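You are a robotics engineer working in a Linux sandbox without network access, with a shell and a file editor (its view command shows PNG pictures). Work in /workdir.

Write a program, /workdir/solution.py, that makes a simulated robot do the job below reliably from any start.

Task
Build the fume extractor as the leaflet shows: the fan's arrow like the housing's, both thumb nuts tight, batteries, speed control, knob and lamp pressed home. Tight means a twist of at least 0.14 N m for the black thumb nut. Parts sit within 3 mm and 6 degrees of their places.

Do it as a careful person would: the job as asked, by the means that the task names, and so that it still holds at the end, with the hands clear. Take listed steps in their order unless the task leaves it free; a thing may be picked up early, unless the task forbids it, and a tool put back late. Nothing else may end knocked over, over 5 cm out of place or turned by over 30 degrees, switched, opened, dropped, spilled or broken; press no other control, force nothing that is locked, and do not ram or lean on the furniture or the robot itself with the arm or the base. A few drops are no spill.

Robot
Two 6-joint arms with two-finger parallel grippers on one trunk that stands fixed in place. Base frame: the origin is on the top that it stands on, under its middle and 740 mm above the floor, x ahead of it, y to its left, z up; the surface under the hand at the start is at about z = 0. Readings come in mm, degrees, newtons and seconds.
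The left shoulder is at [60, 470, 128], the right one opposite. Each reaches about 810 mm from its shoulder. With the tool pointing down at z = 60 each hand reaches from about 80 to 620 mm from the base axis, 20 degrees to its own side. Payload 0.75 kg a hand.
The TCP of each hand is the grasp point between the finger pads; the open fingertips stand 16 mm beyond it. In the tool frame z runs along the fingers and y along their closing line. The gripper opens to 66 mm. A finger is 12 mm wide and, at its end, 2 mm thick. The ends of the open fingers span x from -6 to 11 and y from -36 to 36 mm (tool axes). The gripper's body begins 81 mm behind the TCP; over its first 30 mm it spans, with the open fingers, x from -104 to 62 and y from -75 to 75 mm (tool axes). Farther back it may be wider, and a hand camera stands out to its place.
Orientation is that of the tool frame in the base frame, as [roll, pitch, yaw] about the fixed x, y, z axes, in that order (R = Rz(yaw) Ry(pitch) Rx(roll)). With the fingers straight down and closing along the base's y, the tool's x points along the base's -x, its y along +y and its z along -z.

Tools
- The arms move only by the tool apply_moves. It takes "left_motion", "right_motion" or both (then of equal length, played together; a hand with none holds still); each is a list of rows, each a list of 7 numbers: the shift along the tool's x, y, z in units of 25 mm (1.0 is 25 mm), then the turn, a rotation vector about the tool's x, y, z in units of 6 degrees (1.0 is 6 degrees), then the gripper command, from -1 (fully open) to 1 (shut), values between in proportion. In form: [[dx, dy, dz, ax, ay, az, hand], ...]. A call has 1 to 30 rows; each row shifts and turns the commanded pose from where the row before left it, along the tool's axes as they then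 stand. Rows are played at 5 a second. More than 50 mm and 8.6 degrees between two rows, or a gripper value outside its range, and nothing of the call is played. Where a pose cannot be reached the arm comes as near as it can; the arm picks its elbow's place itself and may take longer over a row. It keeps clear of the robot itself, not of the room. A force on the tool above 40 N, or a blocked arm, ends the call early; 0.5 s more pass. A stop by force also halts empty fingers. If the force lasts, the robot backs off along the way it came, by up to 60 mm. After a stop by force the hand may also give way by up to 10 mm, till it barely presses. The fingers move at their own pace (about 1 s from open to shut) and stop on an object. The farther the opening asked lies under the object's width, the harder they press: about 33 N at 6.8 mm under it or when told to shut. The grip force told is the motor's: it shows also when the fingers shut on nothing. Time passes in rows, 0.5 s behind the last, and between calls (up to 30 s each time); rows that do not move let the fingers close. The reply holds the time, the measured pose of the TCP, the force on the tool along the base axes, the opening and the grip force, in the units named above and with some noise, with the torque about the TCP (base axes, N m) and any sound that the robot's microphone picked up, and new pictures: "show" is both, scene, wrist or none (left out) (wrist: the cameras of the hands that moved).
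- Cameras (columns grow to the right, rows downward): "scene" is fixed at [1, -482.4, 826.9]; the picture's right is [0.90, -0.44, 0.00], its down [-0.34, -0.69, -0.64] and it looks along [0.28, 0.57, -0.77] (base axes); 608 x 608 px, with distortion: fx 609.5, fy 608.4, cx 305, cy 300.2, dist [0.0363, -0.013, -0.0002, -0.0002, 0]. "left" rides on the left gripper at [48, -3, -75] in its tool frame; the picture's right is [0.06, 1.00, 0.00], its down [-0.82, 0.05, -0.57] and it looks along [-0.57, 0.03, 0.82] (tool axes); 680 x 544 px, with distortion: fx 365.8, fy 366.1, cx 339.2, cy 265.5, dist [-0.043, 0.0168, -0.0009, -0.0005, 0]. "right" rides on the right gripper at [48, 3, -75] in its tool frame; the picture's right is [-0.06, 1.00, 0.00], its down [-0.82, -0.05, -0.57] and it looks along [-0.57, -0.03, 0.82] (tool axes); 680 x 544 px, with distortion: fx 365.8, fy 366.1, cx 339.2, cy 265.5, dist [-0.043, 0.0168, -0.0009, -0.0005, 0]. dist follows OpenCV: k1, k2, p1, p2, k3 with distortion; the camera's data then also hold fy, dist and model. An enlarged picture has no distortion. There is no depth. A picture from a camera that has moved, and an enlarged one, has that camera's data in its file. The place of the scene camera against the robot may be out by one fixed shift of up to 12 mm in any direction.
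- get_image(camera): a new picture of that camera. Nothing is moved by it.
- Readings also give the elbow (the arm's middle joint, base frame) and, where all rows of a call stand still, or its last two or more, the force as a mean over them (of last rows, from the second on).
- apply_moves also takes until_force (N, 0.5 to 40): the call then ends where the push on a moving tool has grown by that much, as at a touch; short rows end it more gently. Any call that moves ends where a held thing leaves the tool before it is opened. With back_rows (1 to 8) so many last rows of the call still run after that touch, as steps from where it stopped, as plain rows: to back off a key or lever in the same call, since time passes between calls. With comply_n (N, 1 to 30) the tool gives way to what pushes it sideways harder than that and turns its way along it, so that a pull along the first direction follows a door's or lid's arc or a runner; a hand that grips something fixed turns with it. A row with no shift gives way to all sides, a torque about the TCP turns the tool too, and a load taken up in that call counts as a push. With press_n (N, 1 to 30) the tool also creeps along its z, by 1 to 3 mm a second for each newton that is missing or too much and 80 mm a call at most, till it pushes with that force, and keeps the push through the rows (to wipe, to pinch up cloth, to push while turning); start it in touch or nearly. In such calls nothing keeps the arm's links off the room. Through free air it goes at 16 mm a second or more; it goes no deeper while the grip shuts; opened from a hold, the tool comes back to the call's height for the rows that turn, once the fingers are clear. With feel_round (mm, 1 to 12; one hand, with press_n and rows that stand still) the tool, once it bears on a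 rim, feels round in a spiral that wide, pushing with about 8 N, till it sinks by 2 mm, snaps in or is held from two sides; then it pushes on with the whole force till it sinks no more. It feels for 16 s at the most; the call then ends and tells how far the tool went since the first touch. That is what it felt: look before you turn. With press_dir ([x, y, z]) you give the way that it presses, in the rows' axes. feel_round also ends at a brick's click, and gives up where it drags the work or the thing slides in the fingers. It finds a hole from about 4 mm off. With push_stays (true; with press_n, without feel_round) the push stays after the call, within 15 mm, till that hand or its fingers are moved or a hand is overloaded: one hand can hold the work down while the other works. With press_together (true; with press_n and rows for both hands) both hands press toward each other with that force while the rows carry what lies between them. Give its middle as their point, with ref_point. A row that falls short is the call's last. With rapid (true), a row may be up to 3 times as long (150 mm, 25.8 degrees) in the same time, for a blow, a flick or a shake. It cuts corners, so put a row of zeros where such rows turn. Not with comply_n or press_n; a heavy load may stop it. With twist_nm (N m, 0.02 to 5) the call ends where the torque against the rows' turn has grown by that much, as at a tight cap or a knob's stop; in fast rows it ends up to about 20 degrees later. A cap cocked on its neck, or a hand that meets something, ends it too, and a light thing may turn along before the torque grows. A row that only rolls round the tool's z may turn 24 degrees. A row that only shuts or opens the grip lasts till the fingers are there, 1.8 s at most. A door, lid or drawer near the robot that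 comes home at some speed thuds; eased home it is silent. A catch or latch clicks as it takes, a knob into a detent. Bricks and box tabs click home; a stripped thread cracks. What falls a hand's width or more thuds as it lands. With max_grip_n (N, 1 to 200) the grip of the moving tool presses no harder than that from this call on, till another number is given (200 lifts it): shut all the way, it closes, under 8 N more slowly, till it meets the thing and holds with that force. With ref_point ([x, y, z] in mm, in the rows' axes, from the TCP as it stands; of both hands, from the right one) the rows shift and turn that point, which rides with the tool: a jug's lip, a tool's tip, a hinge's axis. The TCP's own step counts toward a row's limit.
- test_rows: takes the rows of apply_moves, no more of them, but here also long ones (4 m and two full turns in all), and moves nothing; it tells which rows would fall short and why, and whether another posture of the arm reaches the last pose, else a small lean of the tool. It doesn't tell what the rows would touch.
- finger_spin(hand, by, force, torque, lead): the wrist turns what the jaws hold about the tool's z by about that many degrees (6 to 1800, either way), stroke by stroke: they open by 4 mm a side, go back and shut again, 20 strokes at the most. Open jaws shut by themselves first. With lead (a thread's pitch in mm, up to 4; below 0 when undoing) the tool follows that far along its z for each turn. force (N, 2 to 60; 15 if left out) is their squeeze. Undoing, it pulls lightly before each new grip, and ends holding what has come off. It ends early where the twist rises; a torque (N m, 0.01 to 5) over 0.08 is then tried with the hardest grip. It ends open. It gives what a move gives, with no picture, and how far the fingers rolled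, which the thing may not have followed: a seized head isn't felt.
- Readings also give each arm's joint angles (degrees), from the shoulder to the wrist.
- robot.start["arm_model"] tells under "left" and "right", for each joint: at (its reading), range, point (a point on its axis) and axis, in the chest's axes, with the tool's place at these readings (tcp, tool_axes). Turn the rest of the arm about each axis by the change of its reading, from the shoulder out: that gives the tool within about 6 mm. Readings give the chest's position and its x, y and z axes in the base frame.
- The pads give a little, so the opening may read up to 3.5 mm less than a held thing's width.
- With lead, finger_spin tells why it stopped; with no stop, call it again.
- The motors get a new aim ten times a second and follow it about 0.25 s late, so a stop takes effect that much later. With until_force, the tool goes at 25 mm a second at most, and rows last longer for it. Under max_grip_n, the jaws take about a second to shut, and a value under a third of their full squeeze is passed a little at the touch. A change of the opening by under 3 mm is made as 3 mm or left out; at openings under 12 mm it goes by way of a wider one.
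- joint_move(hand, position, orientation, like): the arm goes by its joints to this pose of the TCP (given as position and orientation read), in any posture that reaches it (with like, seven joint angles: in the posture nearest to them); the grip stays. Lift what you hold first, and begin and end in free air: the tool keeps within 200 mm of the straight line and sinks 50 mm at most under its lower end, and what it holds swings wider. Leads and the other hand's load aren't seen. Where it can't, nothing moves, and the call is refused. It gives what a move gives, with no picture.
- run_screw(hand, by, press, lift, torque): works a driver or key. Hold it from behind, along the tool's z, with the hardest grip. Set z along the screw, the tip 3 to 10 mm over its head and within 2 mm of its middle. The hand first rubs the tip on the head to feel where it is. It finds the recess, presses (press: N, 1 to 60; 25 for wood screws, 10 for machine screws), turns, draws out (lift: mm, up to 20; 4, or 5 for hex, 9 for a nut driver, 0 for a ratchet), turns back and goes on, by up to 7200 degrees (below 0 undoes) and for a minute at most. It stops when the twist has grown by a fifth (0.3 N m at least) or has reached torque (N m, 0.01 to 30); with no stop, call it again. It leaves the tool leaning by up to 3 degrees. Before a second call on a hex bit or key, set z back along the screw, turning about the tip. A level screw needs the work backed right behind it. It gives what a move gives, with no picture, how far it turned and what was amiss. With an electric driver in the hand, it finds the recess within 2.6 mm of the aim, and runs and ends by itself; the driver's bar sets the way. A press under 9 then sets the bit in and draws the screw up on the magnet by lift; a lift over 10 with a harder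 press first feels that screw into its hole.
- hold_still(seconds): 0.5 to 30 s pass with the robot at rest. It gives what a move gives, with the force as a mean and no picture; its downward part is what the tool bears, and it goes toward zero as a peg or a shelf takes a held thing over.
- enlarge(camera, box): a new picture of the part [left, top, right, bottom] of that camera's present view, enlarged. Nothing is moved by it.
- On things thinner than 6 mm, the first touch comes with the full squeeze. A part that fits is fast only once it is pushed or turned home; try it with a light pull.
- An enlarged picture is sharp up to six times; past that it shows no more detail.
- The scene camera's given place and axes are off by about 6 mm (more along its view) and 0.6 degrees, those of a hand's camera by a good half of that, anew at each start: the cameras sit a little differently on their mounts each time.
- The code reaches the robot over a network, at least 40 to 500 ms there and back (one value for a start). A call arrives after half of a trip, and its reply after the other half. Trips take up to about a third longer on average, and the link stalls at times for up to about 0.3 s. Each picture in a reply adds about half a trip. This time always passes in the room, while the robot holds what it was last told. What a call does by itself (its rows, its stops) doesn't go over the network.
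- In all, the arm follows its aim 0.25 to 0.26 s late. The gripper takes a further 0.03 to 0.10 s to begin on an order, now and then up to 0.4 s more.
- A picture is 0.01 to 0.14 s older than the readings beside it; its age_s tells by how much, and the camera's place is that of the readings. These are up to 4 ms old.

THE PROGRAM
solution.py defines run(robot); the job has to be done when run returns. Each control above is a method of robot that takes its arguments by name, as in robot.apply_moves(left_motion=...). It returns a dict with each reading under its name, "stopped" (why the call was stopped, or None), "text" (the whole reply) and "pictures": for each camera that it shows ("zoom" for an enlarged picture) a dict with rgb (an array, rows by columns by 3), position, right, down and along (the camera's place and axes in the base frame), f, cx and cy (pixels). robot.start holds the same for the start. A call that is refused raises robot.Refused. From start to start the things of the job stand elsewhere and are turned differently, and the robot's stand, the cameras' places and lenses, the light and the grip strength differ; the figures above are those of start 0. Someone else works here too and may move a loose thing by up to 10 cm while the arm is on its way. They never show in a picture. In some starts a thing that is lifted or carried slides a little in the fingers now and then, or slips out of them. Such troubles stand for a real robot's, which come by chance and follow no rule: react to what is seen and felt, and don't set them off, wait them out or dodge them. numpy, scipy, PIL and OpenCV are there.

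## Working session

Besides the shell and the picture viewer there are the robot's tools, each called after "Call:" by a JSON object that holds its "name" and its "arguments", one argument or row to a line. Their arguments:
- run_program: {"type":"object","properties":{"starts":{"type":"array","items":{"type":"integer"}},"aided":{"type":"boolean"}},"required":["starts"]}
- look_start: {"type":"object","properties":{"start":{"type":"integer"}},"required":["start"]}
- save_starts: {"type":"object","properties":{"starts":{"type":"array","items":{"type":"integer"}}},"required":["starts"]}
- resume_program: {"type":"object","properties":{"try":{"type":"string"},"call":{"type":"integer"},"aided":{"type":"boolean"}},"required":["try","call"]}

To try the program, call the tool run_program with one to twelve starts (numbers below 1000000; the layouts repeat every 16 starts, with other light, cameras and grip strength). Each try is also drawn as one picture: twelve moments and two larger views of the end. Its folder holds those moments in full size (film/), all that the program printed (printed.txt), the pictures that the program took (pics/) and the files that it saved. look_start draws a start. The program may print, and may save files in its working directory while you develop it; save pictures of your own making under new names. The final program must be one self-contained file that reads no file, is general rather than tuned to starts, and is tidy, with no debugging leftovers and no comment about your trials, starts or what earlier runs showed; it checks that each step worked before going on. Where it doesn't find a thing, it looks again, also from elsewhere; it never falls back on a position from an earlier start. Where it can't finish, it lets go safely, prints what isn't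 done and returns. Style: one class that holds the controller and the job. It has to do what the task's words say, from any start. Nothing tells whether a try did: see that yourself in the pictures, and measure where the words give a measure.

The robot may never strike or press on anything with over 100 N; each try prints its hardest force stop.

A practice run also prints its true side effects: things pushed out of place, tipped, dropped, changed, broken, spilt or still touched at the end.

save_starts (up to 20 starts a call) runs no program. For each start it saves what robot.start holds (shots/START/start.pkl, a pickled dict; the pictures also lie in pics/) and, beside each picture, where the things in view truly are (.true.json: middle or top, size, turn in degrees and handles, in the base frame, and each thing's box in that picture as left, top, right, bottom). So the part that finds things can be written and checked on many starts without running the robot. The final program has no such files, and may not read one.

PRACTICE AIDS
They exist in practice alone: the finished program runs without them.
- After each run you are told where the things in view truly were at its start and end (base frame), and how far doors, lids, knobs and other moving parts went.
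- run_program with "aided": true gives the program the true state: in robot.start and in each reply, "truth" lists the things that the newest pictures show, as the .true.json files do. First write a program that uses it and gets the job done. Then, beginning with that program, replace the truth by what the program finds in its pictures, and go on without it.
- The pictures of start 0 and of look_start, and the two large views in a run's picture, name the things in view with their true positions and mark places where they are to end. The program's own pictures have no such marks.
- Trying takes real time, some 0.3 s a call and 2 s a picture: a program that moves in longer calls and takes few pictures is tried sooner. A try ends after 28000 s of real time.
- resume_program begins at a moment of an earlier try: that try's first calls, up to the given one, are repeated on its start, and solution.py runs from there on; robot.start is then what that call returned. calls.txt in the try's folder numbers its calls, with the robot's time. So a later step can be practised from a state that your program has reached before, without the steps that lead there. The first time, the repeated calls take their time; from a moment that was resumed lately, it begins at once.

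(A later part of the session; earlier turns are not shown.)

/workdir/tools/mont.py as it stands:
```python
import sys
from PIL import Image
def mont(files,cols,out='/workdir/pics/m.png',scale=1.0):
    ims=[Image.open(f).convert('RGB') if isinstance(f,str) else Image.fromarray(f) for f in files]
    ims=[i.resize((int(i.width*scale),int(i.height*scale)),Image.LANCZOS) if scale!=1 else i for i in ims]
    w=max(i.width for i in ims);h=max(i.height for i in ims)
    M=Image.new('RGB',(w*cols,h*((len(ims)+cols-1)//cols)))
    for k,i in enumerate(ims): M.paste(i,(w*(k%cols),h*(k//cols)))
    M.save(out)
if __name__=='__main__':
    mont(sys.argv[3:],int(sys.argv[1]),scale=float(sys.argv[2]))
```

```bash
cd /workdir && cat src/30_models.py src/40_vision.py
```

```text
# ---------------------------------------------------------------- the things of the job
# The site frame has its origin on the table under the middle of the duct, and its y along the duct.
# A part's frame has its origin in the middle of its foot, and the site's axes once the part is fitted.

BOARD = Record(x0=-135.0, x1=144.0, y0=-380.0, y1=400.0, top=8.0)
FLOOR, WALL_TOP, LID_TOP, SHELF_TOP, STUD_TOP, STUD_X, SHELF_X = 14.0, 94.0, 114.0, 18.0, 126.0, 44.5, -78.0
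SLOTS = [(55, 4), (38, 8), (19, 16), (-1, 12), (-28, 25), (-55, 4)]
HOLDERS = [(-55, 152, 25), (-55, 210, 12), (-55, 262, 16), (-55, 310, 8), (-55, 355, 4), (60, 355, 4)]
HOLDER_FLOOR = 12.0
PAD, TIP = np.array([4.0, 0.0, 11.0]), np.array([4.5, 0.0, 15.5])


def arrow(length, where):
    """A yellow arrow that points along -y, printed on the xy plane of the given pose."""
    shaft = rectangle(-0.115, 0.115, -0.07, 0.5, 0)
    head = np.array([[-0.29, -0.07, 0], [0.29, -0.07, 0], [0, -0.5, 0]])
    return [mark(carry(where, outline * length), where[:3, 2], "yellow") for outline in (shaft, head)]


def pocket(y, half_x, half_y, top):
    walls = []
    for side, (near, half) in enumerate([(half_x, half_y), (half_y, half_x)] * 2):
        rings = [rectangle(near + lead, near + 3.3, -half - 3.3, half + 3.3, z)
                 for lead, z in ((0, SHELF_TOP), (0, top - 1.5), (3, top))]
        walls.append(moved(loft(rings, "housing"), pose((SHELF_X, y, 0), turn(Z * 90 * side))))
    return walls


def bench_pieces():
    """The work board with its holders and with the stops that the housing sits between."""
    top = BOARD.top
    return [box(BOARD.x0, BOARD.x1, BOARD.y0, BOARD.y1, 0, top, "board"),
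            mark(rectangle(-128.6, -115.5, -348.7, -276.3, top), Z, "yellow"),
            box(-114, -105.3, -35, 35, top, 15, "black"), box(51.5, 60.1, -35, 35, top, 15, "black"),
            lathe([(9, top), (9, 20)], "black", -23, -280),
            *[box(-10, 40, side * 62.1, side * 71, top, 15, "black") for side in (-1, 1)],
            *[box(x - 44.4, x + 44.4, y - t / 2 - 4.3, y + t / 2 + 4.3, top, 25.4, "black") for x, y, t in HOLDERS],
            *[box(25.5, 74.5, y - 15.5, y + 15.5, top, 19.4, "black") for y in (-155, -220)]]


def housing_pieces():
    pieces = [box(-40.6, 40.6, -62, 62, BOARD.top, FLOOR, "housing"),
              box(-105, -51, -88, 88, BOARD.top, SHELF_TOP, "housing"),
              lathe([(8, SHELF_TOP), (8, 30)], "steel", SHELF_X, -70), mark(circle(2.9, 30, SHELF_X, -70), Z, "black"),
              *pocket(72, 19.3, 10.3, 39.7), *pocket(30, 19.3, 10.3, 39.7), *pocket(-22, 13.3, 15.3, 27.7),
              *arrow(47.5, pose((-51, -0.5, 69.5), turn(-90 * Y)))]
    ends = [62] + [y + side * (t / 2 + 0.3) for y, t in SLOTS for side in (1, -1)] + [-62]
    for side in (-1, 1):
        pieces += [box(side * 40.6, side * 51, -62, 62, BOARD.top, WALL_TOP, "housing"),
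                   lathe([(2.5, WALL_TOP), (2.5, STUD_TOP - 1), (1.5, STUD_TOP)], "steel", side * STUD_X)]
        pieces += [loft([rectangle(side * 35.5, side * 40.6, low + lead, high - lead, z)
                         for lead, z in ((0, FLOOR), (0, WALL_TOP - 2), (1.5, WALL_TOP))], "housing")
                   for high, low in zip(ends[::2], ends[1::2])]
        x = SHELF_X + 8 * side
        pieces += [mark(rectangle(x - 2.1, x + 2.1, y - 3.2, y + 3.2, SHELF_TOP), Z, "yellow") for y in (72, 30)]
    return pieces


def site_shape(housing):
    return shape(BENCH.pieces + [moved(piece, housing) for piece in HOUSING.pieces])


BENCH, HOUSING = shape(bench_pieces()), shape(housing_pieces())
TABLE = shape([box(-900, 900, -900, 900, -20, 0, "table", False)])


def finger_section(z, opening):
    """A finger's extent along the tool's x and y at a height z of the tool frame."""
    levels = [-60, -50, -36, 15.5]
    return (np.interp(z, levels, [-29, -29, -22, -1]), np.interp(z, levels, [29, 29, 19, 10]),
            opening / 2 + np.interp(z, [-60, 15.5], [6, -0.5]), opening / 2 + np.interp(z, levels, [28, 26, 23, 1.5]))


def finger_shape(opening):
    """What the fingers hide from the hand's camera."""
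    def ring(z, side):
        x0, x1, y0, y1 = finger_section(z, opening)
        return rectangle(x0 - 1, x1 + 1, side * (y0 - 1.2), side * (y1 + 1), z + 0.7)
    return shape([loft([ring(a, side), ring(b, side)], "black", False)
                  for side in (-1, 1) for a, b in ((-75, -50), (-50, -36), (-36, 15.5))])


@functools.lru_cache(64)
def gripper_points(opening):
    """Points on the gripper in the tool frame, each with the class of the margin that it needs."""
    def grid(x0, x1, y0, y1, z, spacing):
        xs, ys = (np.linspace(a, b, 2 + int(abs(b - a) / spacing)) for a, b in ((x0, x1), (y0, y1)))
        return [(x, y, z) for x in xs for y in ys if x in (x0, x1) or y in (y0, y1) or spacing > 10]
    tips, fingers, body = [], [], []
    for group, heights, spacing in ((tips, (15.5, 11, 6, 0), 4), (fingers, (-8, -16, -25, -36, -48, -60), 9)):
        for z, side in itertools.product(heights, (-1, 1)):
            x0, x1, y0, y1 = finger_section(z, opening)
            group += grid(x0, x1, side * y0, side * y1, z, spacing)
    for x0, x1, half, heights in ((-20, 20, 76, (-80, -103)), (-20, 20, 30, (-60,)),
                                  (30, 62, 10, (-72, -95)), (-107, -30, 23, (-92, -135)),
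                                  (-37, 25, 37, (-135, -170, -205, -235))):
        for z in heights:
            body += grid(x0, x1, -half, half, z, 22)
    return np.array(tips + fingers + body), np.repeat([0, 1, 2], [len(tips), len(fingers), len(body)])


def spins(step, axis=Z):
    return [turned(axis * angle) for angle in range(0, 360, step)]


def pinch(point, axis, width, cost=0.0, pad=PAD):
    """All grasps of a point with the fingers closing along an axis: the tool's pose in the part's frame, width and cost."""
    tools = [pose(point, swing(Y, side * axis) @ turn(Y * angle)) @ pose(-pad)
             for side in (1, -1) for angle in np.arange(0, 360, 7.5)]
    return [(tool, width, cost) for tool in tools]


def make_kind(name, pieces, tone, grasps, twins, entry, stands, lies=(), leans=(), lookalikes=None):
    """A sort of part. Twins are turns that leave it as it was, and lookalikes those that do so but for its
    marks. It may be set down as in stands, and be found so or as in lies and leans. Entry is the height over
    its seat at which it first meets its guides."""
    form = shape(pieces, 1.5)
    middle = (form.low + form.high) / 2
    tools, widths, costs = (np.array(column) for column in zip(*grasps))
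    free = np.zeros(len(tools), bool)
    for width in set(widths):
        points = np.einsum("gij,pj->gpi", tools[widths == width, :3, :3], gripper_points(width + 2)[0])
        points = (points + tools[widths == width, None, :3, 3]).astype(np.float32)
        free[widths == width] = np.all([((points @ p.planes[:, :3].T - p.planes[:, 3]).max(-1) > 0).all(-1)
                                        for p in pieces if not p.mark], 0)
    free &= np.einsum("gci,gi->gc", form.corners - tools[:, None, :3, 3], tools[:, :3, 2]).min(1) > -28
    rests, lookalikes = [turned(rest) for rest in (*stands, *lies, *leans)], np.array(lookalikes or twins)
    layouts = np.array([spin @ rest for rest in rests for spin in spins(15)])
    likeness = np.einsum("aij,tjk,bik->abt", layouts[:, :3, :3], lookalikes[:, :3, :3], layouts[:, :3, :3]).max(-1)
    return Record(name=name, form=form, middle=middle, tone=tone, tools=tools[free], widths=widths[free],
                  costs=costs[free],
                  twins=np.array(twins), lookalikes=lookalikes, round=len(twins) > 4, entry=entry,
                  rests=rests, stands=len(stands), flat_rests=len(stands) + len(lies),
                  lies=layouts[~np.tril(likeness > 2.99, -1).any(1)], radius=np.linalg.norm(form.high - middle),
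                  size=np.clip(np.median(form.high - form.low), 18, 50))


def plate(name, thickness, tone, medium=None):
    half, tab = thickness / 2, min(thickness, 8)
    pieces = [box(-40, 40, -half, half, 0, 80, tone), box(-11, 11, -tab / 2, tab / 2, 80, 94, tone)]
    if medium:
        face = rectangle(-34, 34, 6, 74, 0)[:, [0, 2, 1]]
        pieces += [mark(face + side * half * Y, side * Y, medium) for side in (-1, 1)]
    grasps = pinch((0, 0, 87.5), Y, tab, 15) + pinch((0, 0, 87), X, 22) + [
        grasp for side in (-1, 1) for corner in (1.0, 8.0)
        for grasp in pinch((0, side * (tab / 2 - 0.8), 86), X, 22, 25 - thickness, np.array([corner, 0, 14]))]
    return make_kind(name, pieces, tone, grasps, spins(180), WALL_TOP - FLOOR, stands=[90 * X], lies=[0 * X])


def fan_kind():
    pieces = [box(-40, 40, -12.5, 12.5, 0, 80, "black"), *arrow(20, pose((0, 0, 80)))]
    for side, radius, tone in ((1, 37.3, "black"), (-1, 37.3, "black"), (1, 15, "black"), (-1, 12, "yellow")):
        centre = [0, side * (12.5 + 0.05 * (radius < 20)), 40]
        pieces.append(mark(circle(radius, 0)[:, [0, 2, 1]] + centre, side * Y, tone))
    quarters = [pose(40 * Z) @ spin @ pose(-40 * Z) for spin in spins(90, Y)]
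    grasps = [grasp for quarter in quarters for place in ((0, 0, 70), (25, 0, 65))
              for grasp in pinch(carry(quarter, place), Y, 25, place[0] / 3)]
    return make_kind("fan", pieces, "black", grasps, spins(360), WALL_TOP - FLOOR,
                     stands=[0 * Y, 90 * Y, -90 * Y], lies=[180 * Y, 90 * X, -90 * X],
                     lookalikes=[quarter @ flip for quarter in quarters for flip in spins(180)])


FAN = fan_kind()
FLEECE = plate("fleece filter", 8, "white")
PLEATED = plate("pleated filter", 16, "blue", "black")
CARBON = plate("carbon filter", 12, "red", "black")
GRILLE = plate("grille", 4, "steel")
LID = make_kind(
    "lid", [box(-51, 51, -62, 62, 0, 20, "orange"), block([(6.8, 38.8, 34), (6.8, 38.8, 42), (5, 37, 44)], "black"),
            *[box(-6.6, 6.6, side * 27.6, side * 36.5, 20, 34, "black") for side in (-1, 1)],
            *[mark(circle(2.9, 20, side * STUD_X), Z, "black") for side in (-1, 1)]],
    "orange", pinch((0, 0, 38.5), X, 14), spins(180), STUD_TOP - WALL_TOP, stands=[0 * X])
NUT = make_kind(
    "thumb nut", [lathe([(6, 0), (6, 3.2)], "black"), lathe([(10.7, 3.2), (10.7, 12)], "black"),
                  mark(circle(2.8, 12), Z, "black"), mark(circle(2.8, 0), -Z, "black")],
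    "black", pinch((0, 0, 7.6), Y, 21.4, pad=np.array([4.0, 0, 12.5])) + pinch((0, 0, 6), Z, 12, 5),
    spins(15), STUD_TOP - LID_TOP, stands=[0 * X, 90 * Y], lies=[180 * Y], leans=[22 * Y, 45 * Y, 150 * Y])
BATTERY = make_kind(
    "battery", [block([(18, 9, 0), (19, 10, 1), (19, 10, 62.3)], "yellow"), box(-19, 19, -10, 10, 62.3, 70, "black")],
    "yellow", pinch((0, 0, 59), Y, 20) + [
        grasp for z, cost in ((48, 0), (22, 0), (35, 3), (61, 5), (9, 5)) for y in (0, 7, -7)
        for grasp in pinch((0, y, z), X, 38, cost + abs(y))],
    spins(180), 39.7 - SHELF_TOP, stands=[0 * X, 90 * X], lies=[90 * Y, 180 * X])
CONTROL = make_kind(
    "speed control", [block([(12, 14, 0), (13, 15, 1), (13, 15, 26)], "white"), lathe([(4.8, 26), (4.8, 29.7)], "steel"),
                      lathe([(3, 29.7), (3, 40.3), (2.3, 41)], "steel")],
    "white", [grasp for axis, across, width in ((Y, X, 30), (X, Y, 26)) for aside in (0, 7, -7)
              for grasp in pinch(19 * Z + aside * across, axis, width, abs(aside))] + [
        grasp for angle in (0, 45, 90, 135) for grasp in pinch(36.5 * Z, turn(angle * Z) @ X, 6, 4)],
    spins(180), 27.7 - SHELF_TOP, stands=[0 * X, 90 * Y], lies=[90 * X])
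LAMP = make_kind(
    "lamp", [lathe([(1.9, 0), (2.5, 0.6), (2.5, 12)], "steel"), lathe([(6.2, 12), (7.1, 13), (7.1, 38)], "black"),
             lathe([(8.3, 38), (9, 38.7), (9, 51.5), (6.4, 54)], "green")],
    "green", pinch((0, 0, 27), Y, 14.2) + pinch((0, 0, 45), Y, 18), spins(15), 30 - SHELF_TOP,
    stands=[86 * Y], lies=[180 * Y])
KNOB = make_kind(
    "knob", [lathe([(9.7, 0), (9.7, 15), (9, 16)], "red"), mark(circle(8.9, 16), Z, "white")],
    "red", pinch((0, 0, 9), Y, 19.5), spins(15), 11.0, stands=[0 * X, 90 * Y], lies=[180 * Y])

PUSH_FITS = [BATTERY, CONTROL, LAMP, KNOB]
STEPS = [(FAN, (0, -28, FLOOR)), (FLEECE, (0, 38, FLOOR)), (PLEATED, (0, 19, FLOOR)), (CARBON, (0, -1, FLOOR)),
         (GRILLE, (0, 55, FLOOR)), (GRILLE, (0, -55, FLOOR)), (LID, (0, 0, WALL_TOP)),
         (NUT, (STUD_X, 0, LID_TOP)), (NUT, (-STUD_X, 0, LID_TOP)),
         (BATTERY, (SHELF_X, 30, SHELF_TOP)), (BATTERY, (SHELF_X, 72, SHELF_TOP)),
         (CONTROL, (SHELF_X, -22, SHELF_TOP)), (LAMP, (SHELF_X, -70, SHELF_TOP)), (KNOB, (SHELF_X, -22, 48))]


# ---------------------------------------------------------------- pictures and edge fitting

def make_view(picture):
    """A picture with its lens; at is the camera's pose as the robot gives it."""
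    axes = np.c_[picture["right"], picture["down"], picture["along"]]
    u, _, v = np.linalg.svd(axes)
    rgb = np.asarray(picture["rgb"])
    return Record(rgb=rgb, smooth=cv2.GaussianBlur(rgb.astype(np.float32), (0, 0), 0.7),
                  at=pose(picture["position"], u @ v), size=np.array(rgb.shape[1::-1]),
                  focal=np.array([picture["f"], picture.get("fy", picture["f"])], float),
                  centre=np.array([picture["cx"], picture["cy"]], float),
                  lens=np.array(picture.get("dist", np.zeros(5)), float), blockers=[],
                  slopes=None, masks=None, ground=None)


def distort(view, flat):
    k1, k2, p1, p2, k3 = view.lens
    x, y = flat[..., 0], flat[..., 1]
    r2 = np.minimum(x * x + y * y, 2.0)
    scale = 1 + r2 * (k1 + r2 * (k2 + r2 * k3))
    return np.stack([x * scale + 2 * p1 * x * y + p2 * (r2 + 2 * x * x),
                     y * scale + p1 * (r2 + 2 * y * y) + 2 * p2 * x * y], -1)


def project(view, points):
    local = (np.asarray(points, float) - view.at[:3, 3]) @ view.at[:3, :3]
    return distort(view, local[..., :2] / np.maximum(local[..., 2:], 1e-3)) * view.focal + view.centre


def rays_through(view, pixels):
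    wanted = (np.asarray(pixels, float) - view.centre) / view.focal
    flat = wanted.copy()
    for _ in range(5):
        flat += wanted - distort(view, flat)
    return np.concatenate([flat, np.ones(flat.shape[:-1] + (1,))], -1) @ view.at[:3, :3].T


def in_picture(view, pixels, margin=0.0):
    return ((pixels >= margin) & (pixels <= view.size - 1 - margin)).all(-1)


def colours_at(view, pixels):
    grid = pixels.astype(np.float32).reshape(len(pixels), -1, 2)
    found = cv2.remap(view.smooth, grid, None, cv2.INTER_LINEAR, borderMode=cv2.BORDER_REPLICATE)
    return found.reshape(pixels.shape[:-1] + (3,))


def trace(view, form, where, others=(), limit=900):
    """The edge points of a shape that a view should show, with the change of colour across each."""
    eye = view.at[:3, 3]
    local_eye = carry(inverse(where), eye)
    facing = np.einsum("nkj,nj->nk", form.faces, unit(local_eye - form.points))
    front = facing > 0
    rim = front[:, 0] != front[:, 1]
    printed = form.marks[form.owner]
    crease = front.all(1) & ~form.smooth & ((form.faces[:, 0] * form.faces[:, 1]).sum(1) < 0.9)
    chosen = np.flatnonzero(np.where(printed, facing[:, 1] > 0.15, rim | crease))
    pixels = project(view, carry(where, form.points[chosen]))
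    chosen = chosen[in_picture(view, pixels, 4)]
    chosen = chosen[::1 + len(chosen) // (2 * limit)]
    points, tangents = carry(where, form.points[chosen]), form.tangents[chosen] @ where[:3, :3].T
    pixels = project(view, points)
    along = project(view, points + 0.1 * tangents) - pixels
    depth = (points - eye) @ view.at[:3, 2]
    length = np.linalg.norm(along, axis=1) * 10 * depth / view.focal[0]
    normals = unit(along)[:, ::-1] * [1, -1]
    bodies = [(form, where), *others]
    sides = np.stack([pixels - 0.8 * normals, pixels + 0.8 * normals])
    reach, tones, found = (a.reshape(2, -1) for a in cast(bodies, eye, rays_through(view, sides).reshape(-1, 3)))
    gap = reach - depth
    slack = 1.0 + 4 * depth / view.focal[0]
    own = (found == 0) & (np.abs(gap) < 3 * slack)
    seen = (gap.min(0) > -3 * slack) & own.any(0) & (length > 0.25) & ((gap > -0.3 * slack) | own).all(0)
    differ = tones[0] != tones[1]
    seen &= differ | (np.abs(gap).max(0) > 4 * slack) | (crease[chosen] & own.all(0))
    if view.blockers:
        wide = np.stack([pixels - 3 * normals, pixels + 3 * normals])
        blocked = cast(view.blockers, eye, rays_through(view, wide).reshape(-1, 3))[0].reshape(2, -1)
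        seen &= (blocked > depth).all(0)
    known = differ & (tones >= 0).all(0)
    change = np.where(known[:, None], TONE_RGB[tones[1]] - TONE_RGB[tones[0]], 0)
    strength = np.linalg.norm(change, axis=1)
    weights = form.weights[chosen] * np.minimum(length, 1) * np.where(differ, 1.0, 0.6)
    return Record(index=chosen[seen], local=form.points[chosen][seen], normals=normals[seen], pixels=pixels[seen],
                  change=(unit(change) * (strength > 70)[:, None])[seen], weights=weights[seen],
                  plain=(~differ)[seen], tones=tones.T[seen], own=own.T[seen])


def edge_profiles(view, edges, reach):
    """How strongly the picture shows the expected edge at half-pixel steps across each edge point."""
    steps = np.arange(-reach - 0.5, reach + 0.75, 0.5)
    line = edges.pixels[:, None] + steps[None, :, None] * edges.normals[:, None]
    aside = edges.normals[:, None, ::-1] * [1, -1]
    colours = (colours_at(view, line) + colours_at(view, line + aside) + colours_at(view, line - aside)) / 3
    slope = (colours[:, 2:] - colours[:, :-2]) * (90 / (colours[:, 1:-1].mean(-1, keepdims=True) + 40)) ** 0.25
    signed = np.einsum("nsc,nc->ns", slope, edges.change)
    size = np.linalg.norm(slope, axis=-1)
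    return steps[1:-1], np.where(edges.change.any(1)[:, None], np.where(signed > 0.3 * size, size, 0), size)


def edge_peaks(steps, profiles):
    """The local maxima of the profiles: their places to a fraction of a pixel, and their heights."""
    left, middle, right = profiles[:, :-2], profiles[:, 1:-1], profiles[:, 2:]
    peak = (middle >= left) & (middle > right) & (middle > 2.5)
    places = steps[1:-1] + 0.25 * (left - right) / np.minimum(left - 2 * middle + right, -1e-6) * peak
    return places, np.where(peak, middle, 0)


def edge_jacobian(view, points, normals, pivot):
    """How far a nudge about the pivot moves each point across its edge, in pixels."""
    local = (points - view.at[:3, 3]) @ view.at[:3, :3]
    across = normals * view.focal / local[:, 2:]
    push = np.c_[across, -(across * local[:, :2]).sum(1) / local[:, 2]] @ view.at[:3, :3].T
    return np.c_[push, np.cross(points - pivot, push) * RAD]


def fit(views, form, where, spread, others=(), prior=None, pivot=None, reaches=(6, 3), limit=900):
    """Refines a shape's pose till its edges lie on those of the views. Spread holds it to the prior pose."""
    prior = where if prior is None else prior
    pivot = carry(where, (form.low + form.high) / 2) if pivot is None else pivot
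    spread = np.asarray(spread, float)
    hold = np.diag(spread ** -2) if spread.ndim == 1 else spread
    result = Record(pose=where, score=0.0, count=0.0, information=np.zeros((6, 6)), pivot=pivot, matches=[])
    for reach in reaches:
        traces = []
        for view in views:
            edges = trace(view, form, where, others, limit)
            if len(edges.index):
                traces.append((view, edges, *edge_peaks(*edge_profiles(view, edges, reach + 1))))
        if not traces:
            return result
        for width in np.geomspace(0.6 * reach, max(0.2 * reach, 0.6), 5):
            information, pull, hits, count, matches = np.zeros((6, 6)), np.zeros(6), 0.0, 0.0, []
            for view, edges, places, heights in traces:
                points = carry(where, edges.local)
                now = ((project(view, points) - edges.pixels) * edges.normals).sum(1)
                off = places - now[:, None]
                value = heights / (heights + 12) * np.exp(-0.5 * (off / (1.5 * width)) ** 2)
                rows, best = np.arange(len(now)), value.argmax(1)
                miss, height = off[rows, best], heights[rows, best]
                sure = height / (height + np.where(edges.plain, 3, 8))
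                weight = edges.weights * sure / (1 + (miss / width) ** 2) ** 2
                jacobian = edge_jacobian(view, points, edges.normals, pivot)
                information += jacobian.T @ (jacobian * weight[:, None])
                pull += jacobian.T @ (weight * miss)
                hits += edges.weights @ (np.minimum(1, 1.5 * sure) * np.exp(-0.5 * miss ** 2))
                count += edges.weights.sum()
                matches.append(Record(view=view, edges=edges, miss=miss, weight=weight, now=now))
            step = np.linalg.solve(information + hold, pull - hold @ difference(where, prior, pivot))
            where = nudged(where, step, pivot)
        result = Record(pose=where, score=hits / count, count=count, information=information, pivot=pivot,
                        matches=matches)
    return result


def slope_maps(view):
    """For eight directions, how clearly an edge across that direction passes near each pixel."""
    if view.slopes is None:
        dx, dy = (cv2.Sobel(view.smooth, cv2.CV_32F, *order, scale=0.125) for order in ((1, 0), (0, 1)))
        xx, xy, yy = (cv2.GaussianBlur((a * b).sum(-1), (0, 0), 0.8) for a, b in ((dx, dx), (dx, dy), (dy, dy)))
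        size = np.sqrt(xx + yy)
        clear = np.clip(size / (size + 6) - 0.2, 0, None) / (xx + yy + 1e-3)
        view.slopes = np.stack([
            cv2.GaussianBlur(cv2.dilate(clear * np.maximum((xx - yy) * np.cos(a) + 2 * xy * np.sin(a), 0)
                                        .astype(np.float32), np.ones((3, 3))), (0, 0), 1.0)
            for a in np.arange(8) * np.pi / 4]).astype(np.float16)
    return view.slopes.astype(np.float32)


def directions(normals):
    return np.round(np.arctan2(normals[:, 1], normals[:, 0]) * 8 / np.pi).astype(int) % 8


def slid(maps, layers, pixels, weights, reach):
    """For every shift within reach, the weighted sum that some pixels collect from maps padded by that reach."""
    total = np.zeros((2 * reach + 1, 2 * reach + 1), np.float32)
    pixels = np.round(pixels).astype(int).clip(0, np.array(maps.shape[:0:-1]) - 2 * reach - 1)
    for layer, (u, v), weight in zip(layers.tolist(), pixels.tolist(), weights.tolist()):
        total += weight * maps[layer, v:v + 2 * reach + 1, u:u + 2 * reach + 1]
    return total


def sweep(view, form, where, others, reach, rolls=(0,), scales=(1,), keep=3):
    """Slides a shape's outline over the picture; returns the poses at which it matches best."""
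    edges = trace(view, form, where, others, 300)
    if len(edges.index) < 8:
        return []
    maps = np.pad(slope_maps(view), ((0, 0), (reach, reach), (reach, reach)), constant_values=0.15)
    middle = edges.pixels.mean(0)
    found = []
    for roll, scale in itertools.product(rolls, scales):
        spin = turn([0, 0, roll])[:2, :2]
        total = slid(maps, directions(edges.normals @ spin.T), (edges.pixels - middle) @ spin.T * scale + middle,
                     edges.weights, reach)
        for v, u in np.argwhere(total == ndimage.maximum_filter(total, 9)):
            found.append((total[v, u], roll, scale, np.array([u, v]) - reach))
    found.sort(key=lambda item: -item[0])
    eye, poses, taken = view.at[:3, 3], [], []
    ray = unit(rays_through(view, middle))
    distance = np.linalg.norm(carry(where, edges.local).mean(0) - eye)
    for _, roll, scale, shift in found:
        if all(np.abs(shift - other).max() > 4 for other in taken):
            taken.append(shift)
            rotation = swing(ray, unit(rays_through(view, middle + shift))) @ turn(ray * roll)
            poses.append(pose(eye - rotation @ eye, rotation) @ shifted(where, ray * distance * (1 / scale - 1)))
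            if len(poses) == keep:
                break
    return poses


def seek_site(view, site, others, pivot):
    """Fits the site to a view whose camera may be well off its pose."""
    def best_of(starts):
        return max((fit([view], site, start, [10, 10, 10, 2, 2, 2], others, pivot=pivot, reaches=(8, 5, 3), limit=500)
                    for start in starts), key=lambda result: result.score)

    best = best_of([np.eye(4), *sweep(view, site, np.eye(4), others, 70, (-5, -2.5, 0, 2.5, 5), (0.96, 1, 1.04))])
    for tilt in (2.0, 4.0, 2.0):
        if best.score < 0.68 and best.matches:
            focus = carry(best.pose, np.median(best.matches[0].edges.local, axis=0))
            best = best_of([best.pose] + [nudged(best.pose, np.r_[0, 0, 0, tilt * spin[:3, 0]], focus)
                                          for spin in spins(60)])
    return best
```

```bash
cd /workdir && cat src/45_finding.py; cat tools/lib.py tools/sumry.py tools/ed.py
```

```text
# ---------------------------------------------------------------- finding things in pictures

SEARCH_GRID = np.stack(np.meshgrid(np.arange(-330.0, 196, 5), np.arange(-470.0, 471, 5)), -1)


def tone_masks(view):
    """For each tone, the pixels that could show it."""
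    if view.masks is None:
        hue, colour, value = cv2.split(cv2.cvtColor(view.smooth / 255, cv2.COLOR_RGB2HSV))
        value = value / max(np.percentile(value, 80), 0.45)

        def hues(low, high, least, darkest=0.2):
            return ((hue - low) % 360 < (high - low) % 360) & (colour > least) & (value > darkest)
        board = hues(75, 175, 0.12, 0.36) & (colour < 0.5)
        pale = (colour < 0.36) & (value > 0.42) & ~board
        grey = (colour < 0.5) | (value < 0.22)
        masks = dict(board=board, table=pale, white=pale, steel=pale | (value > 0.25) & ~board,
                     housing=grey & (value < 0.75), black=grey & (value < 0.5) & ~board, yellow=hues(36, 62, 0.55),
                     orange=hues(13, 36, 0.6), red=hues(340, 22, 0.55, 0.15), blue=hues(195, 235, 0.42),
                     green=hues(95, 150, 0.5))
        view.masks = np.stack([masks[name] for name in TONES])
    return view.masks


def hull(pixels):
    return cv2.convexHull(np.clip(pixels, -2e3, 3e3).astype(np.float32))[:, 0]


def grown(mask, by):
    return cv2.dilate(mask.astype(np.uint8), np.ones((2 * by + 1,) * 2, np.uint8)) > 0


def explained(view, bodies):
    """The pixels that show the fingers, the bare ground or a known body."""
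    masks = tone_masks(view)
    if view.ground is None:
        grid = np.stack(np.meshgrid(*(np.arange(0, n, 4) + 1.5 for n in view.size)), -1)
        eye, rays = view.at[:3, 3], rays_through(view, grid)
        x, y, _ = np.moveaxis(eye + rays * (BOARD.top / 2 - eye[2]) / np.minimum(rays[..., 2:], -1e-3), -1, 0)
        hidden = np.isfinite(cast(view.blockers, eye, rays.reshape(-1, 3))[0]).reshape(x.shape)
        hidden, board, table = (cv2.resize(grown(mask, 1).astype(np.uint8), tuple(view.size)) > 0
                                for mask in (hidden, inside_board(x, y) > -3, inside_board(x, y) < 3))
        pale = masks[TONE["table"]] & table & ~hidden
        cream = np.log(view.smooth + 10) @ np.array([2.0, 0.5, -1.5], np.float32)
        usual = cv2.blur(cream * pale, (91, 91)) / (cv2.blur(pale.astype(np.float32), (91, 91)) + 1e-4)
        view.ground = hidden | board & masks[TONE["board"]] | pale & (cv2.blur(cream, (3, 3)) < usual + 0.14)
    cover = np.zeros(masks.shape, np.uint8)
    for form, where in bodies:
        for piece in form.pieces:
            corners = carry(where, piece.corners)
            if piece.tone > TONE["table"] and ((corners - view.at[:3, 3]) @ view.at[:3, 2]).min() > 5:
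                outline = np.round(hull(project(view, corners))).astype(np.int32)
                cv2.fillConvexPoly(cover[piece.tone], outline, 1)
                cv2.polylines(cover[piece.tone], [outline], True, 1, 5)
    return view.ground | (cover & masks).any(0)


def inside_board(x, y):
    return np.minimum(np.minimum(x - BOARD.x0, BOARD.x1 - x), np.minimum(y - BOARD.y0, BOARD.y1 - y))


def ground_level(place):
    return BOARD.top * (inside_board(place[..., 0], place[..., 1]) > 0)


def set_down(kind, lie, place, level=None):
    """The pose of a part that is turned as given, has its middle over a place and touches the ground."""
    rotation = lie[:3, :3]
    level = ground_level(np.asarray(place)) if level is None else level
    x, y, _ = np.r_[place[:2], 0] - rotation @ kind.middle
    return pose((x, y, level - (kind.form.corners @ rotation[2]).min()), rotation)


def unhidden(view, places, bodies, margin):
    """Which of the places a view has in its picture with nothing in front of them."""
    rays = places - view.at[:3, 3]
    seen = (rays @ view.at[:3, 2] > 25) & in_picture(view, project(view, places), margin)
    seen[seen] = cast([*view.blockers, *bodies], view.at[:3, 3], rays[seen])[0] > 0.98
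    return seen


def filled(sums, pixels, half):
    """The share of set pixels in squares around some pixels, from a mask's integral picture."""
    (u0, v0), (u1, v1) = (np.round(pixels + side * half[:, None]).clip(0, np.array(sums.shape[::-1]) - 1).astype(int).T
                          for side in (-1, 1))
    return (sums[v1, u1] - sums[v0, u1] - sums[v1, u0] + sums[v0, u0]) / np.maximum((u1 - u0) * (v1 - v0), 1)


def likely_places(views, kind, others, floor):
    """Places at which the views agree that something new of a kind's tone lies, each with its share of the votes.
    Floor gives the height at which it would lie for each point of the search grid, or NaN where it can't be."""
    places = np.dstack([SEARCH_GRID, floor + kind.size / 2]).reshape(-1, 3)
    votes, voters = np.zeros(len(places)), np.full(len(places), 0.25)
    for view in views:
        novel = tone_masks(view)[TONE[kind.tone]] & view.novel
        sums = cv2.integral(cv2.morphologyEx(novel.astype(np.uint8), cv2.MORPH_OPEN, np.ones((2, 2), np.uint8)))
        seen = unhidden(view, places, others, 3)
        rays = places[seen] - view.at[:3, 3]
        pixels, scale = project(view, places[seen]), view.focal[0] / (rays @ view.at[:3, 2])
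        inner, outer = (filled(sums, pixels, half * scale) for half in (0.55 * kind.size, 1.3 * kind.radius + 6))
        excess = np.maximum(inner - 1.5 * outer, 0)
        weights = np.minimum(1, (300 / np.linalg.norm(rays, axis=1)) ** 3)
        votes[seen] += weights * excess / (excess + 0.08)
        voters[seen] += weights
    share = cv2.GaussianBlur((votes / voters).reshape(floor.shape), (0, 0), kind.size / 20)
    peaks = np.flatnonzero((share == ndimage.maximum_filter(share, 1 + 2 * int(kind.size / 7))) & (share > 0.12)
                           & np.isfinite(floor))
    return sorted(zip(places[peaks], share.ravel()[peaks]), key=lambda item: -item[1])


def guesses(view, kind, place, level, keep):
    """The resting poses near a place in which a part would best explain a view."""
    eye = view.at[:3, 3]
    reach = int((8 + 0.6 * kind.radius) * view.focal[0] / np.linalg.norm(place - eye))
    gains = np.where(tone_masks(view), view.novel, -1.0).astype(np.float32)
    border = ((0, 0), (reach, reach), (reach, reach))
    gains, slopes = np.pad(gains, border), np.pad(slope_maps(view) - 0.2, border)
    ranked = []
    for lie in kind.lies:
        where = set_down(kind, lie, place, level)
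        pixels = project(view, carry(where, kind.form.corners))
        grid = np.stack(np.meshgrid(*np.linspace(pixels.min(0), pixels.max(0), 14).T), -1).reshape(-1, 2)
        tones = cast([(kind.form, where)], eye, rays_through(view, grid))[1]
        hit = (tones >= 0) & in_picture(view, grid)
        edges = trace(view, kind.form, where, (), 60)
        cell = np.ptp(pixels, axis=0).prod() / 13 ** 2
        total = (slid(gains, tones[hit], grid[hit], np.full(hit.sum(), np.sqrt(cell / max(hit.sum(), 1))), reach)
                 + slid(slopes, directions(edges.normals), edges.pixels,
                        edges.weights * np.sqrt(cell * hit.sum()) * 2 / max(edges.weights.sum(), 1e-6), reach))
        middle = carry(where, kind.middle)
        ray = rays_through(view, project(view, middle) + np.unravel_index(total.argmax(), total.shape)[::-1] - reach)
        ranked.append((total.max(), shifted(where, eye + ray * (middle[2] - eye[2]) / ray[2] - middle)))
    chosen = []
    for _, where in sorted(ranked, key=lambda item: -item[0]):
        if len(chosen) < keep and not any(alike(kind, where, other, 25) for other in chosen):
            chosen.append(where)
    return chosen


def nearest_twin(kind, where, other, twins=None):
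    """Of the poses that put a part's body where it is, the one that is turned most like another."""
    options = where @ (kind.twins if twins is None else twins)
    return options[(options[:, :3, :3] * other[:3, :3]).sum((1, 2)).argmax()]


def alike(kind, a, b, degrees):
    return np.linalg.norm(difference(nearest_twin(kind, a, b, kind.lookalikes), b)[3:]) < degrees


def agreement(view, form, where, others):
    """How well a view's colours agree with a shape at a pose, and the share of the shape that is in sight."""
    corners = carry(where, form.corners)
    if ((corners - view.at[:3, 3]) @ view.at[:3, 2]).min() < 5:
        return 0.0, 0.0
    pixels = project(view, corners)
    grid = np.stack(np.meshgrid(*np.linspace(pixels.min(0), pixels.max(0), 56).T), -1).reshape(-1, 2)
    rays = rays_through(view, grid)
    reach, tones, _ = cast([(form, where)], view.at[:3, 3], rays)
    hit = np.isfinite(reach)
    seen = hit & in_picture(view, grid)
    seen[seen] = cast([*others, *view.blockers], view.at[:3, 3], rays[seen])[0] > reach[seen] - 2
    if not seen.any():
        return 0.0, 0.0
    u, v = np.round(grid[seen]).astype(int).T
    counts = np.bincount(tones[seen], minlength=len(TONES))
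    hits = np.bincount(tones[seen], tone_masks(view)[tones[seen], v, u], len(TONES))
    return (hits / np.sqrt(np.maximum(counts, 1))).sum() / np.sqrt(counts).sum(), seen.sum() / hit.sum()


def judged(views, kind, where, others, spread, reaches=(6, 3)):
    """A part's pose fitted to views, with two figures from 0 to 1 for how well they bear it out: quality for a
    part that is sought, and belief, which allows for shade and reflections, for one that is expected there."""
    result = fit(views, kind.form, where, spread, others, reaches=reaches, limit=250)
    colours, shares = np.array([agreement(view, kind.form, result.pose, others) for view in views]).T
    colour, outline = colours @ shares / max(shares.sum(), 1e-6), result.score * min(1.0, 2.5 * shares.max())
    result.quality, result.belief = outline * colour ** 2, outline * min(1.0, 0.25 + 1.25 * colour)
    return result


def levelled(kind, where):
    """The pose of a part that lies about so, if it lies flat on the board or the table."""
    up = where[2, :3]
    ups = np.array([rest[2, :3] @ twin[:3, :3] for rest in kind.rests[:kind.flat_rests] for twin in kind.twins])
    best = ups[(ups @ up).argmax()]
    if kind.round:
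        best = np.r_[unit(up[:2] + 1e-9) * np.linalg.norm(best[:2]), best[2]]
    return set_down(kind, pose(rotation=swing(where[:3, :3] @ best, Z) @ where[:3, :3]), carry(where, kind.middle))


def locate(views, kind, where, others, reaches=(6, 3)):
    """Fits a loose part: flat on the ground, unless the views clearly say otherwise."""
    free = judged(views, kind, where, others, [5, 5, 2.5, 8, 8, 10], reaches)
    flat = judged(views, kind, levelled(kind, free.pose), others, [3, 3, 0.05, 0.05, 0.05, 5], reaches[-2:])
    corners = carry(flat.pose, kind.form.corners)
    on_rim = abs(inside_board(corners[:, 0], corners[:, 1]).clip(-6, 6).mean()) < 5.9
    return flat if flat.quality > free.quality - (0.03 if on_rim else 0.2) else free


def views_of(views, kind, place, others, count):
    """The views that show a part at a place best: from nearby, and with little in front of it."""
    around = place + np.vstack([circle(0.7 * kind.radius, 0.3 * kind.size, count=8), [0, 0, 0.3 * kind.size]])
    worth = np.array([unhidden(view, around, others, 3).mean() ** 3 / np.linalg.norm(place - view.at[:3, 3])
                      for view in views])
    return [views[i] for i in np.argsort(-worth)[:count] if worth[i] > 0.15 * worth.max()]


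def search(views, kind, others, floor, count=1):
    """The best places at which the views show parts of a kind that are not among the known bodies."""
    found = []

    def weigh(where):
        near = views_of(views, kind, carry(where, kind.middle), others, 3)
        return locate(near, kind, where, others, (5 + kind.radius / 8, 5, 3)) if near else Record(quality=0.0)

    for view in views:
        view.novel = ~explained(view, others)
    for place, share in likely_places(views, kind, others, floor)[:count + 4]:
        if sum(result.quality > 0.45 for result in found) >= count:
            break
        tries = [weigh(where) for view in views_of(views, kind, place, others, 2)
                 for where in guesses(view, kind, place, place[2] - kind.size / 2, 2)]
        for result in sorted((result for result in tries if result.quality > 0.1), key=lambda r: -r.quality)[:1]:
            strayed = np.linalg.norm((carry(result.pose, kind.middle) - place)[:2]) > kind.radius + 5
            result.quality *= min(1.0, share / 0.4) * (0.6 if strayed else 1.0)
            found.append(result)
        found.sort(key=lambda result: -result.quality)
        middles = [carry(result.pose, kind.middle) for result in found]
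        found = [result for i, result in enumerate(found)
                 if all(np.linalg.norm(middles[i] - middle) > 0.7 * kind.size for middle in middles[:i])]
    return found


def arrow_turn(views, kind, where, others):
    """Of the poses that put a part's body where it is, the one whose yellow marks the views show, and by how
    many square mm of yellow it beats the next."""
    options = where @ kind.lookalikes
    scores = np.zeros(len(options))
    for view in views:
        pixels = project(view, carry(where, kind.form.corners))
        low, high = pixels.min(0).clip(0, view.size - 1), pixels.max(0).clip(0, view.size - 1)
        grid = np.stack(np.meshgrid(*np.linspace(low, high, 110).T), -1).reshape(-1, 2)
        rays = rays_through(view, grid)
        reach = cast([(kind.form, where)], view.at[:3, 3], rays)[0]
        seen = reach < cast([*others, *view.blockers], view.at[:3, 3], rays)[0]
        u, v = np.round(grid[seen]).astype(int).T
        areas = np.prod((high - low) / 110 / view.focal) * reach[seen] ** 2
        worth = np.where(tone_masks(view)[TONE["yellow"], v, u], 1.0, -0.7) * areas
        scores += [worth @ (cast([(kind.form, o)], view.at[:3, 3], rays[seen])[1] == TONE["yellow"]) for o in options]
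    return options[scores.argmax()], scores.max() - np.sort(scores)[-2]


def rough_site(view):
    """The site's pose in the base frame, from where the scene picture shows the green board."""
    cell = 5.0
    xs, ys = np.arange(-300, 1000, cell), np.arange(-800, 800, cell)
    pixels = project(view, np.stack([*np.meshgrid(xs, ys), np.full((len(ys), len(xs)), BOARD.top)], -1))
    u, v = np.moveaxis(np.round(pixels).clip(0, view.size - 1).astype(int), -1, 0)
    masks = tone_masks(view)
    seen = (1.0 * masks[TONE["board"], v, u] - masks[TONE["table"], v, u]) * in_picture(view, pixels)
    span = np.arange(-460, 461, cell)
    grid = np.stack(np.meshgrid(span, span), -1)
    best = (-np.inf, None)
    for yaw in np.arange(-45, 46, 1.5):
        x, y = np.moveaxis(grid @ turn(yaw * Z)[:2, :2], -1, 0)
        pattern = np.where(inside_board(x, y) > 0, 1.0, -1.0 * (inside_board(x, y) > -40))
        match = cv2.matchTemplate(seen.astype(np.float32), pattern.astype(np.float32), cv2.TM_CCORR)
        _, value, _, (column, row) = cv2.minMaxLoc(match)
        if value > best[0]:
            best = (value, pose((xs[column] + 460, ys[row] + 460, 0), turn(yaw * Z)))
    return best[1]


import sys,pickle,time,glob,os,json;sys.path.insert(0,'/workdir/tools')
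from build import source
from mont import mont
exec(source('98'))
SITE=site_shape(np.eye(4));FIXED=[(SITE,np.eye(4)),(TABLE,np.eye(4))]
np.set_printoptions(precision=2,suppress=True,linewidth=220)
def fat(v):
    v.smooth=cv2.GaussianBlur(v.rgb.astype(np.float32),(0,0),.7);v.ground=None;return v
def aims(log,side):
    """replays commanded joints from a call log"""
    base=pose((60,470 if side=='left' else -470,128));C=None;out=[]
    for n,k,r in log:
        if n=='joint_move' and k['hand']==side: C=pose(k['position'],Rotation.from_euler('xyz',k['orientation'],degrees=True).as_matrix())
        elif n=='apply_moves' and side+'_motion' in k:
            for row in k[side+'_motion']: C=C@pose(np.array(row[:3])*25,turn(np.array(row[3:6])*6))
        else: continue
        out.append(Record(t=r['clock'],aim=backward(inverse(base)@C),read=backward(inverse(base)@Builder.measured(side,r)),r=r,k=k,n=n))
    return out
def plot(series,out='/workdir/pics/m.png',W=1500,H=190):
    """series: list of (title,[(x,y,colour)...])"""
    im=np.full((H*len(series),W,3),255,np.uint8)
    for i,(title,curves) in enumerate(series):
        xs=np.concatenate([c[0] for c in curves]);ys=np.concatenate([c[1] for c in curves])
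        f=lambda x,y:np.c_[50+(x-xs.min())/(np.ptp(xs)+1e-9)*(W-60),i*H+H-8-(y-ys.min())/(np.ptp(ys)+1e-9)*(H-16)].astype(np.int32)
        st=10**np.floor(np.log10(np.ptp(ys)/2+1e-9));st*=1 if np.ptp(ys)/st<9 else 2 if np.ptp(ys)/st<14 else 5
        for y in np.arange(np.ceil(ys.min()/st)*st,ys.max(),st):
            p=f(np.array([xs.min(),xs.max()]),np.array([y,y]));cv2.line(im,p[0],p[1],(215,215,215));cv2.putText(im,f'{y:.1f}',(2,p[0,1]+4),0,.4,(0,0,0))
        for x,y,c in curves:
            p=f(np.array(x),np.array(y));cv2.polylines(im,[p],False,c,1,cv2.LINE_AA)
            for q in p: cv2.circle(im,q,2,c,-1)
        cv2.putText(im,title,(60,i*H+16),0,.5,(0,0,0))
    cv2.imwrite(out,im)
import sys,glob,re,os
for d in sorted(glob.glob(f'/workdir/runs/{sys.argv[1]}_start*'),key=lambda s:int(s.split('start')[-1])):
    if sys.argv[2:] and d.split('start')[-1] not in sys.argv[2:]: continue
    if not os.path.exists(d+'/notes.txt'): continue
    L=open(d+'/notes.txt').read().splitlines(); out=[]; G=[]
    for l in L:
        m=re.match(r'\[(\d+) (\d+)s\] (.*)',l)
        if not m: continue
        n,t,x=m.groups()
        if x.startswith('GAUGE'): w=re.search(r'GAUGE (\w+)[a-z ]* (\S+) q(\S+)',x); G.append(f'{w[1][:3]}{w[2]}/{w[3][1:]}')
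        elif x.startswith('PRESS DOWN'): G.append('P')
        elif 'heard' in x: G.append('!'+x.split('heard:')[1].strip().replace('snap',''))
        elif x.startswith(('TROUBLE','FAILED','CRASH','FOUND','SHOVE','RECOVER')) or 'STOP' in x and 'twist' not in x and 'torque' not in x and 'left the tool' not in x: out.append(f'   [{n}] '+re.sub(r'array|\s+(?=\s)','',x)[:170])
    print(d.split('/')[-1],L[-1][:30],'done',sum('DONE' in l for l in L),'picks',sum('PLAN' in l for l in L),' '.join(G)); [print(o) for o in out]
import re
def sub(f,a,b,n=1):
    f='/workdir/'+f;s=open(f).read(); assert a in s,(f,a); open(f,'w').write(s.replace(a,b,n))
def method(f,name,text):
    """replaces a whole method or function"""
    f='/workdir/'+f;s=open(f).read()
    m=re.search(r'^( *)(@staticmethod\n *)?def '+name+r'\(',s,re.M);assert m,(f,name)
    ind=m.group(1);rest=s[m.end():]
    e=re.search(r'\n\n+(?= {0,%d}\S)'%len(ind),rest)
    end=m.end()+(e.start() if e else len(rest.rstrip()))
    tail=s[end:]
    open(f,'w').write(s[:m.start()]+text.strip('\n')+tail if text.strip() else s[:m.start()]+tail.lstrip('\n'))
```

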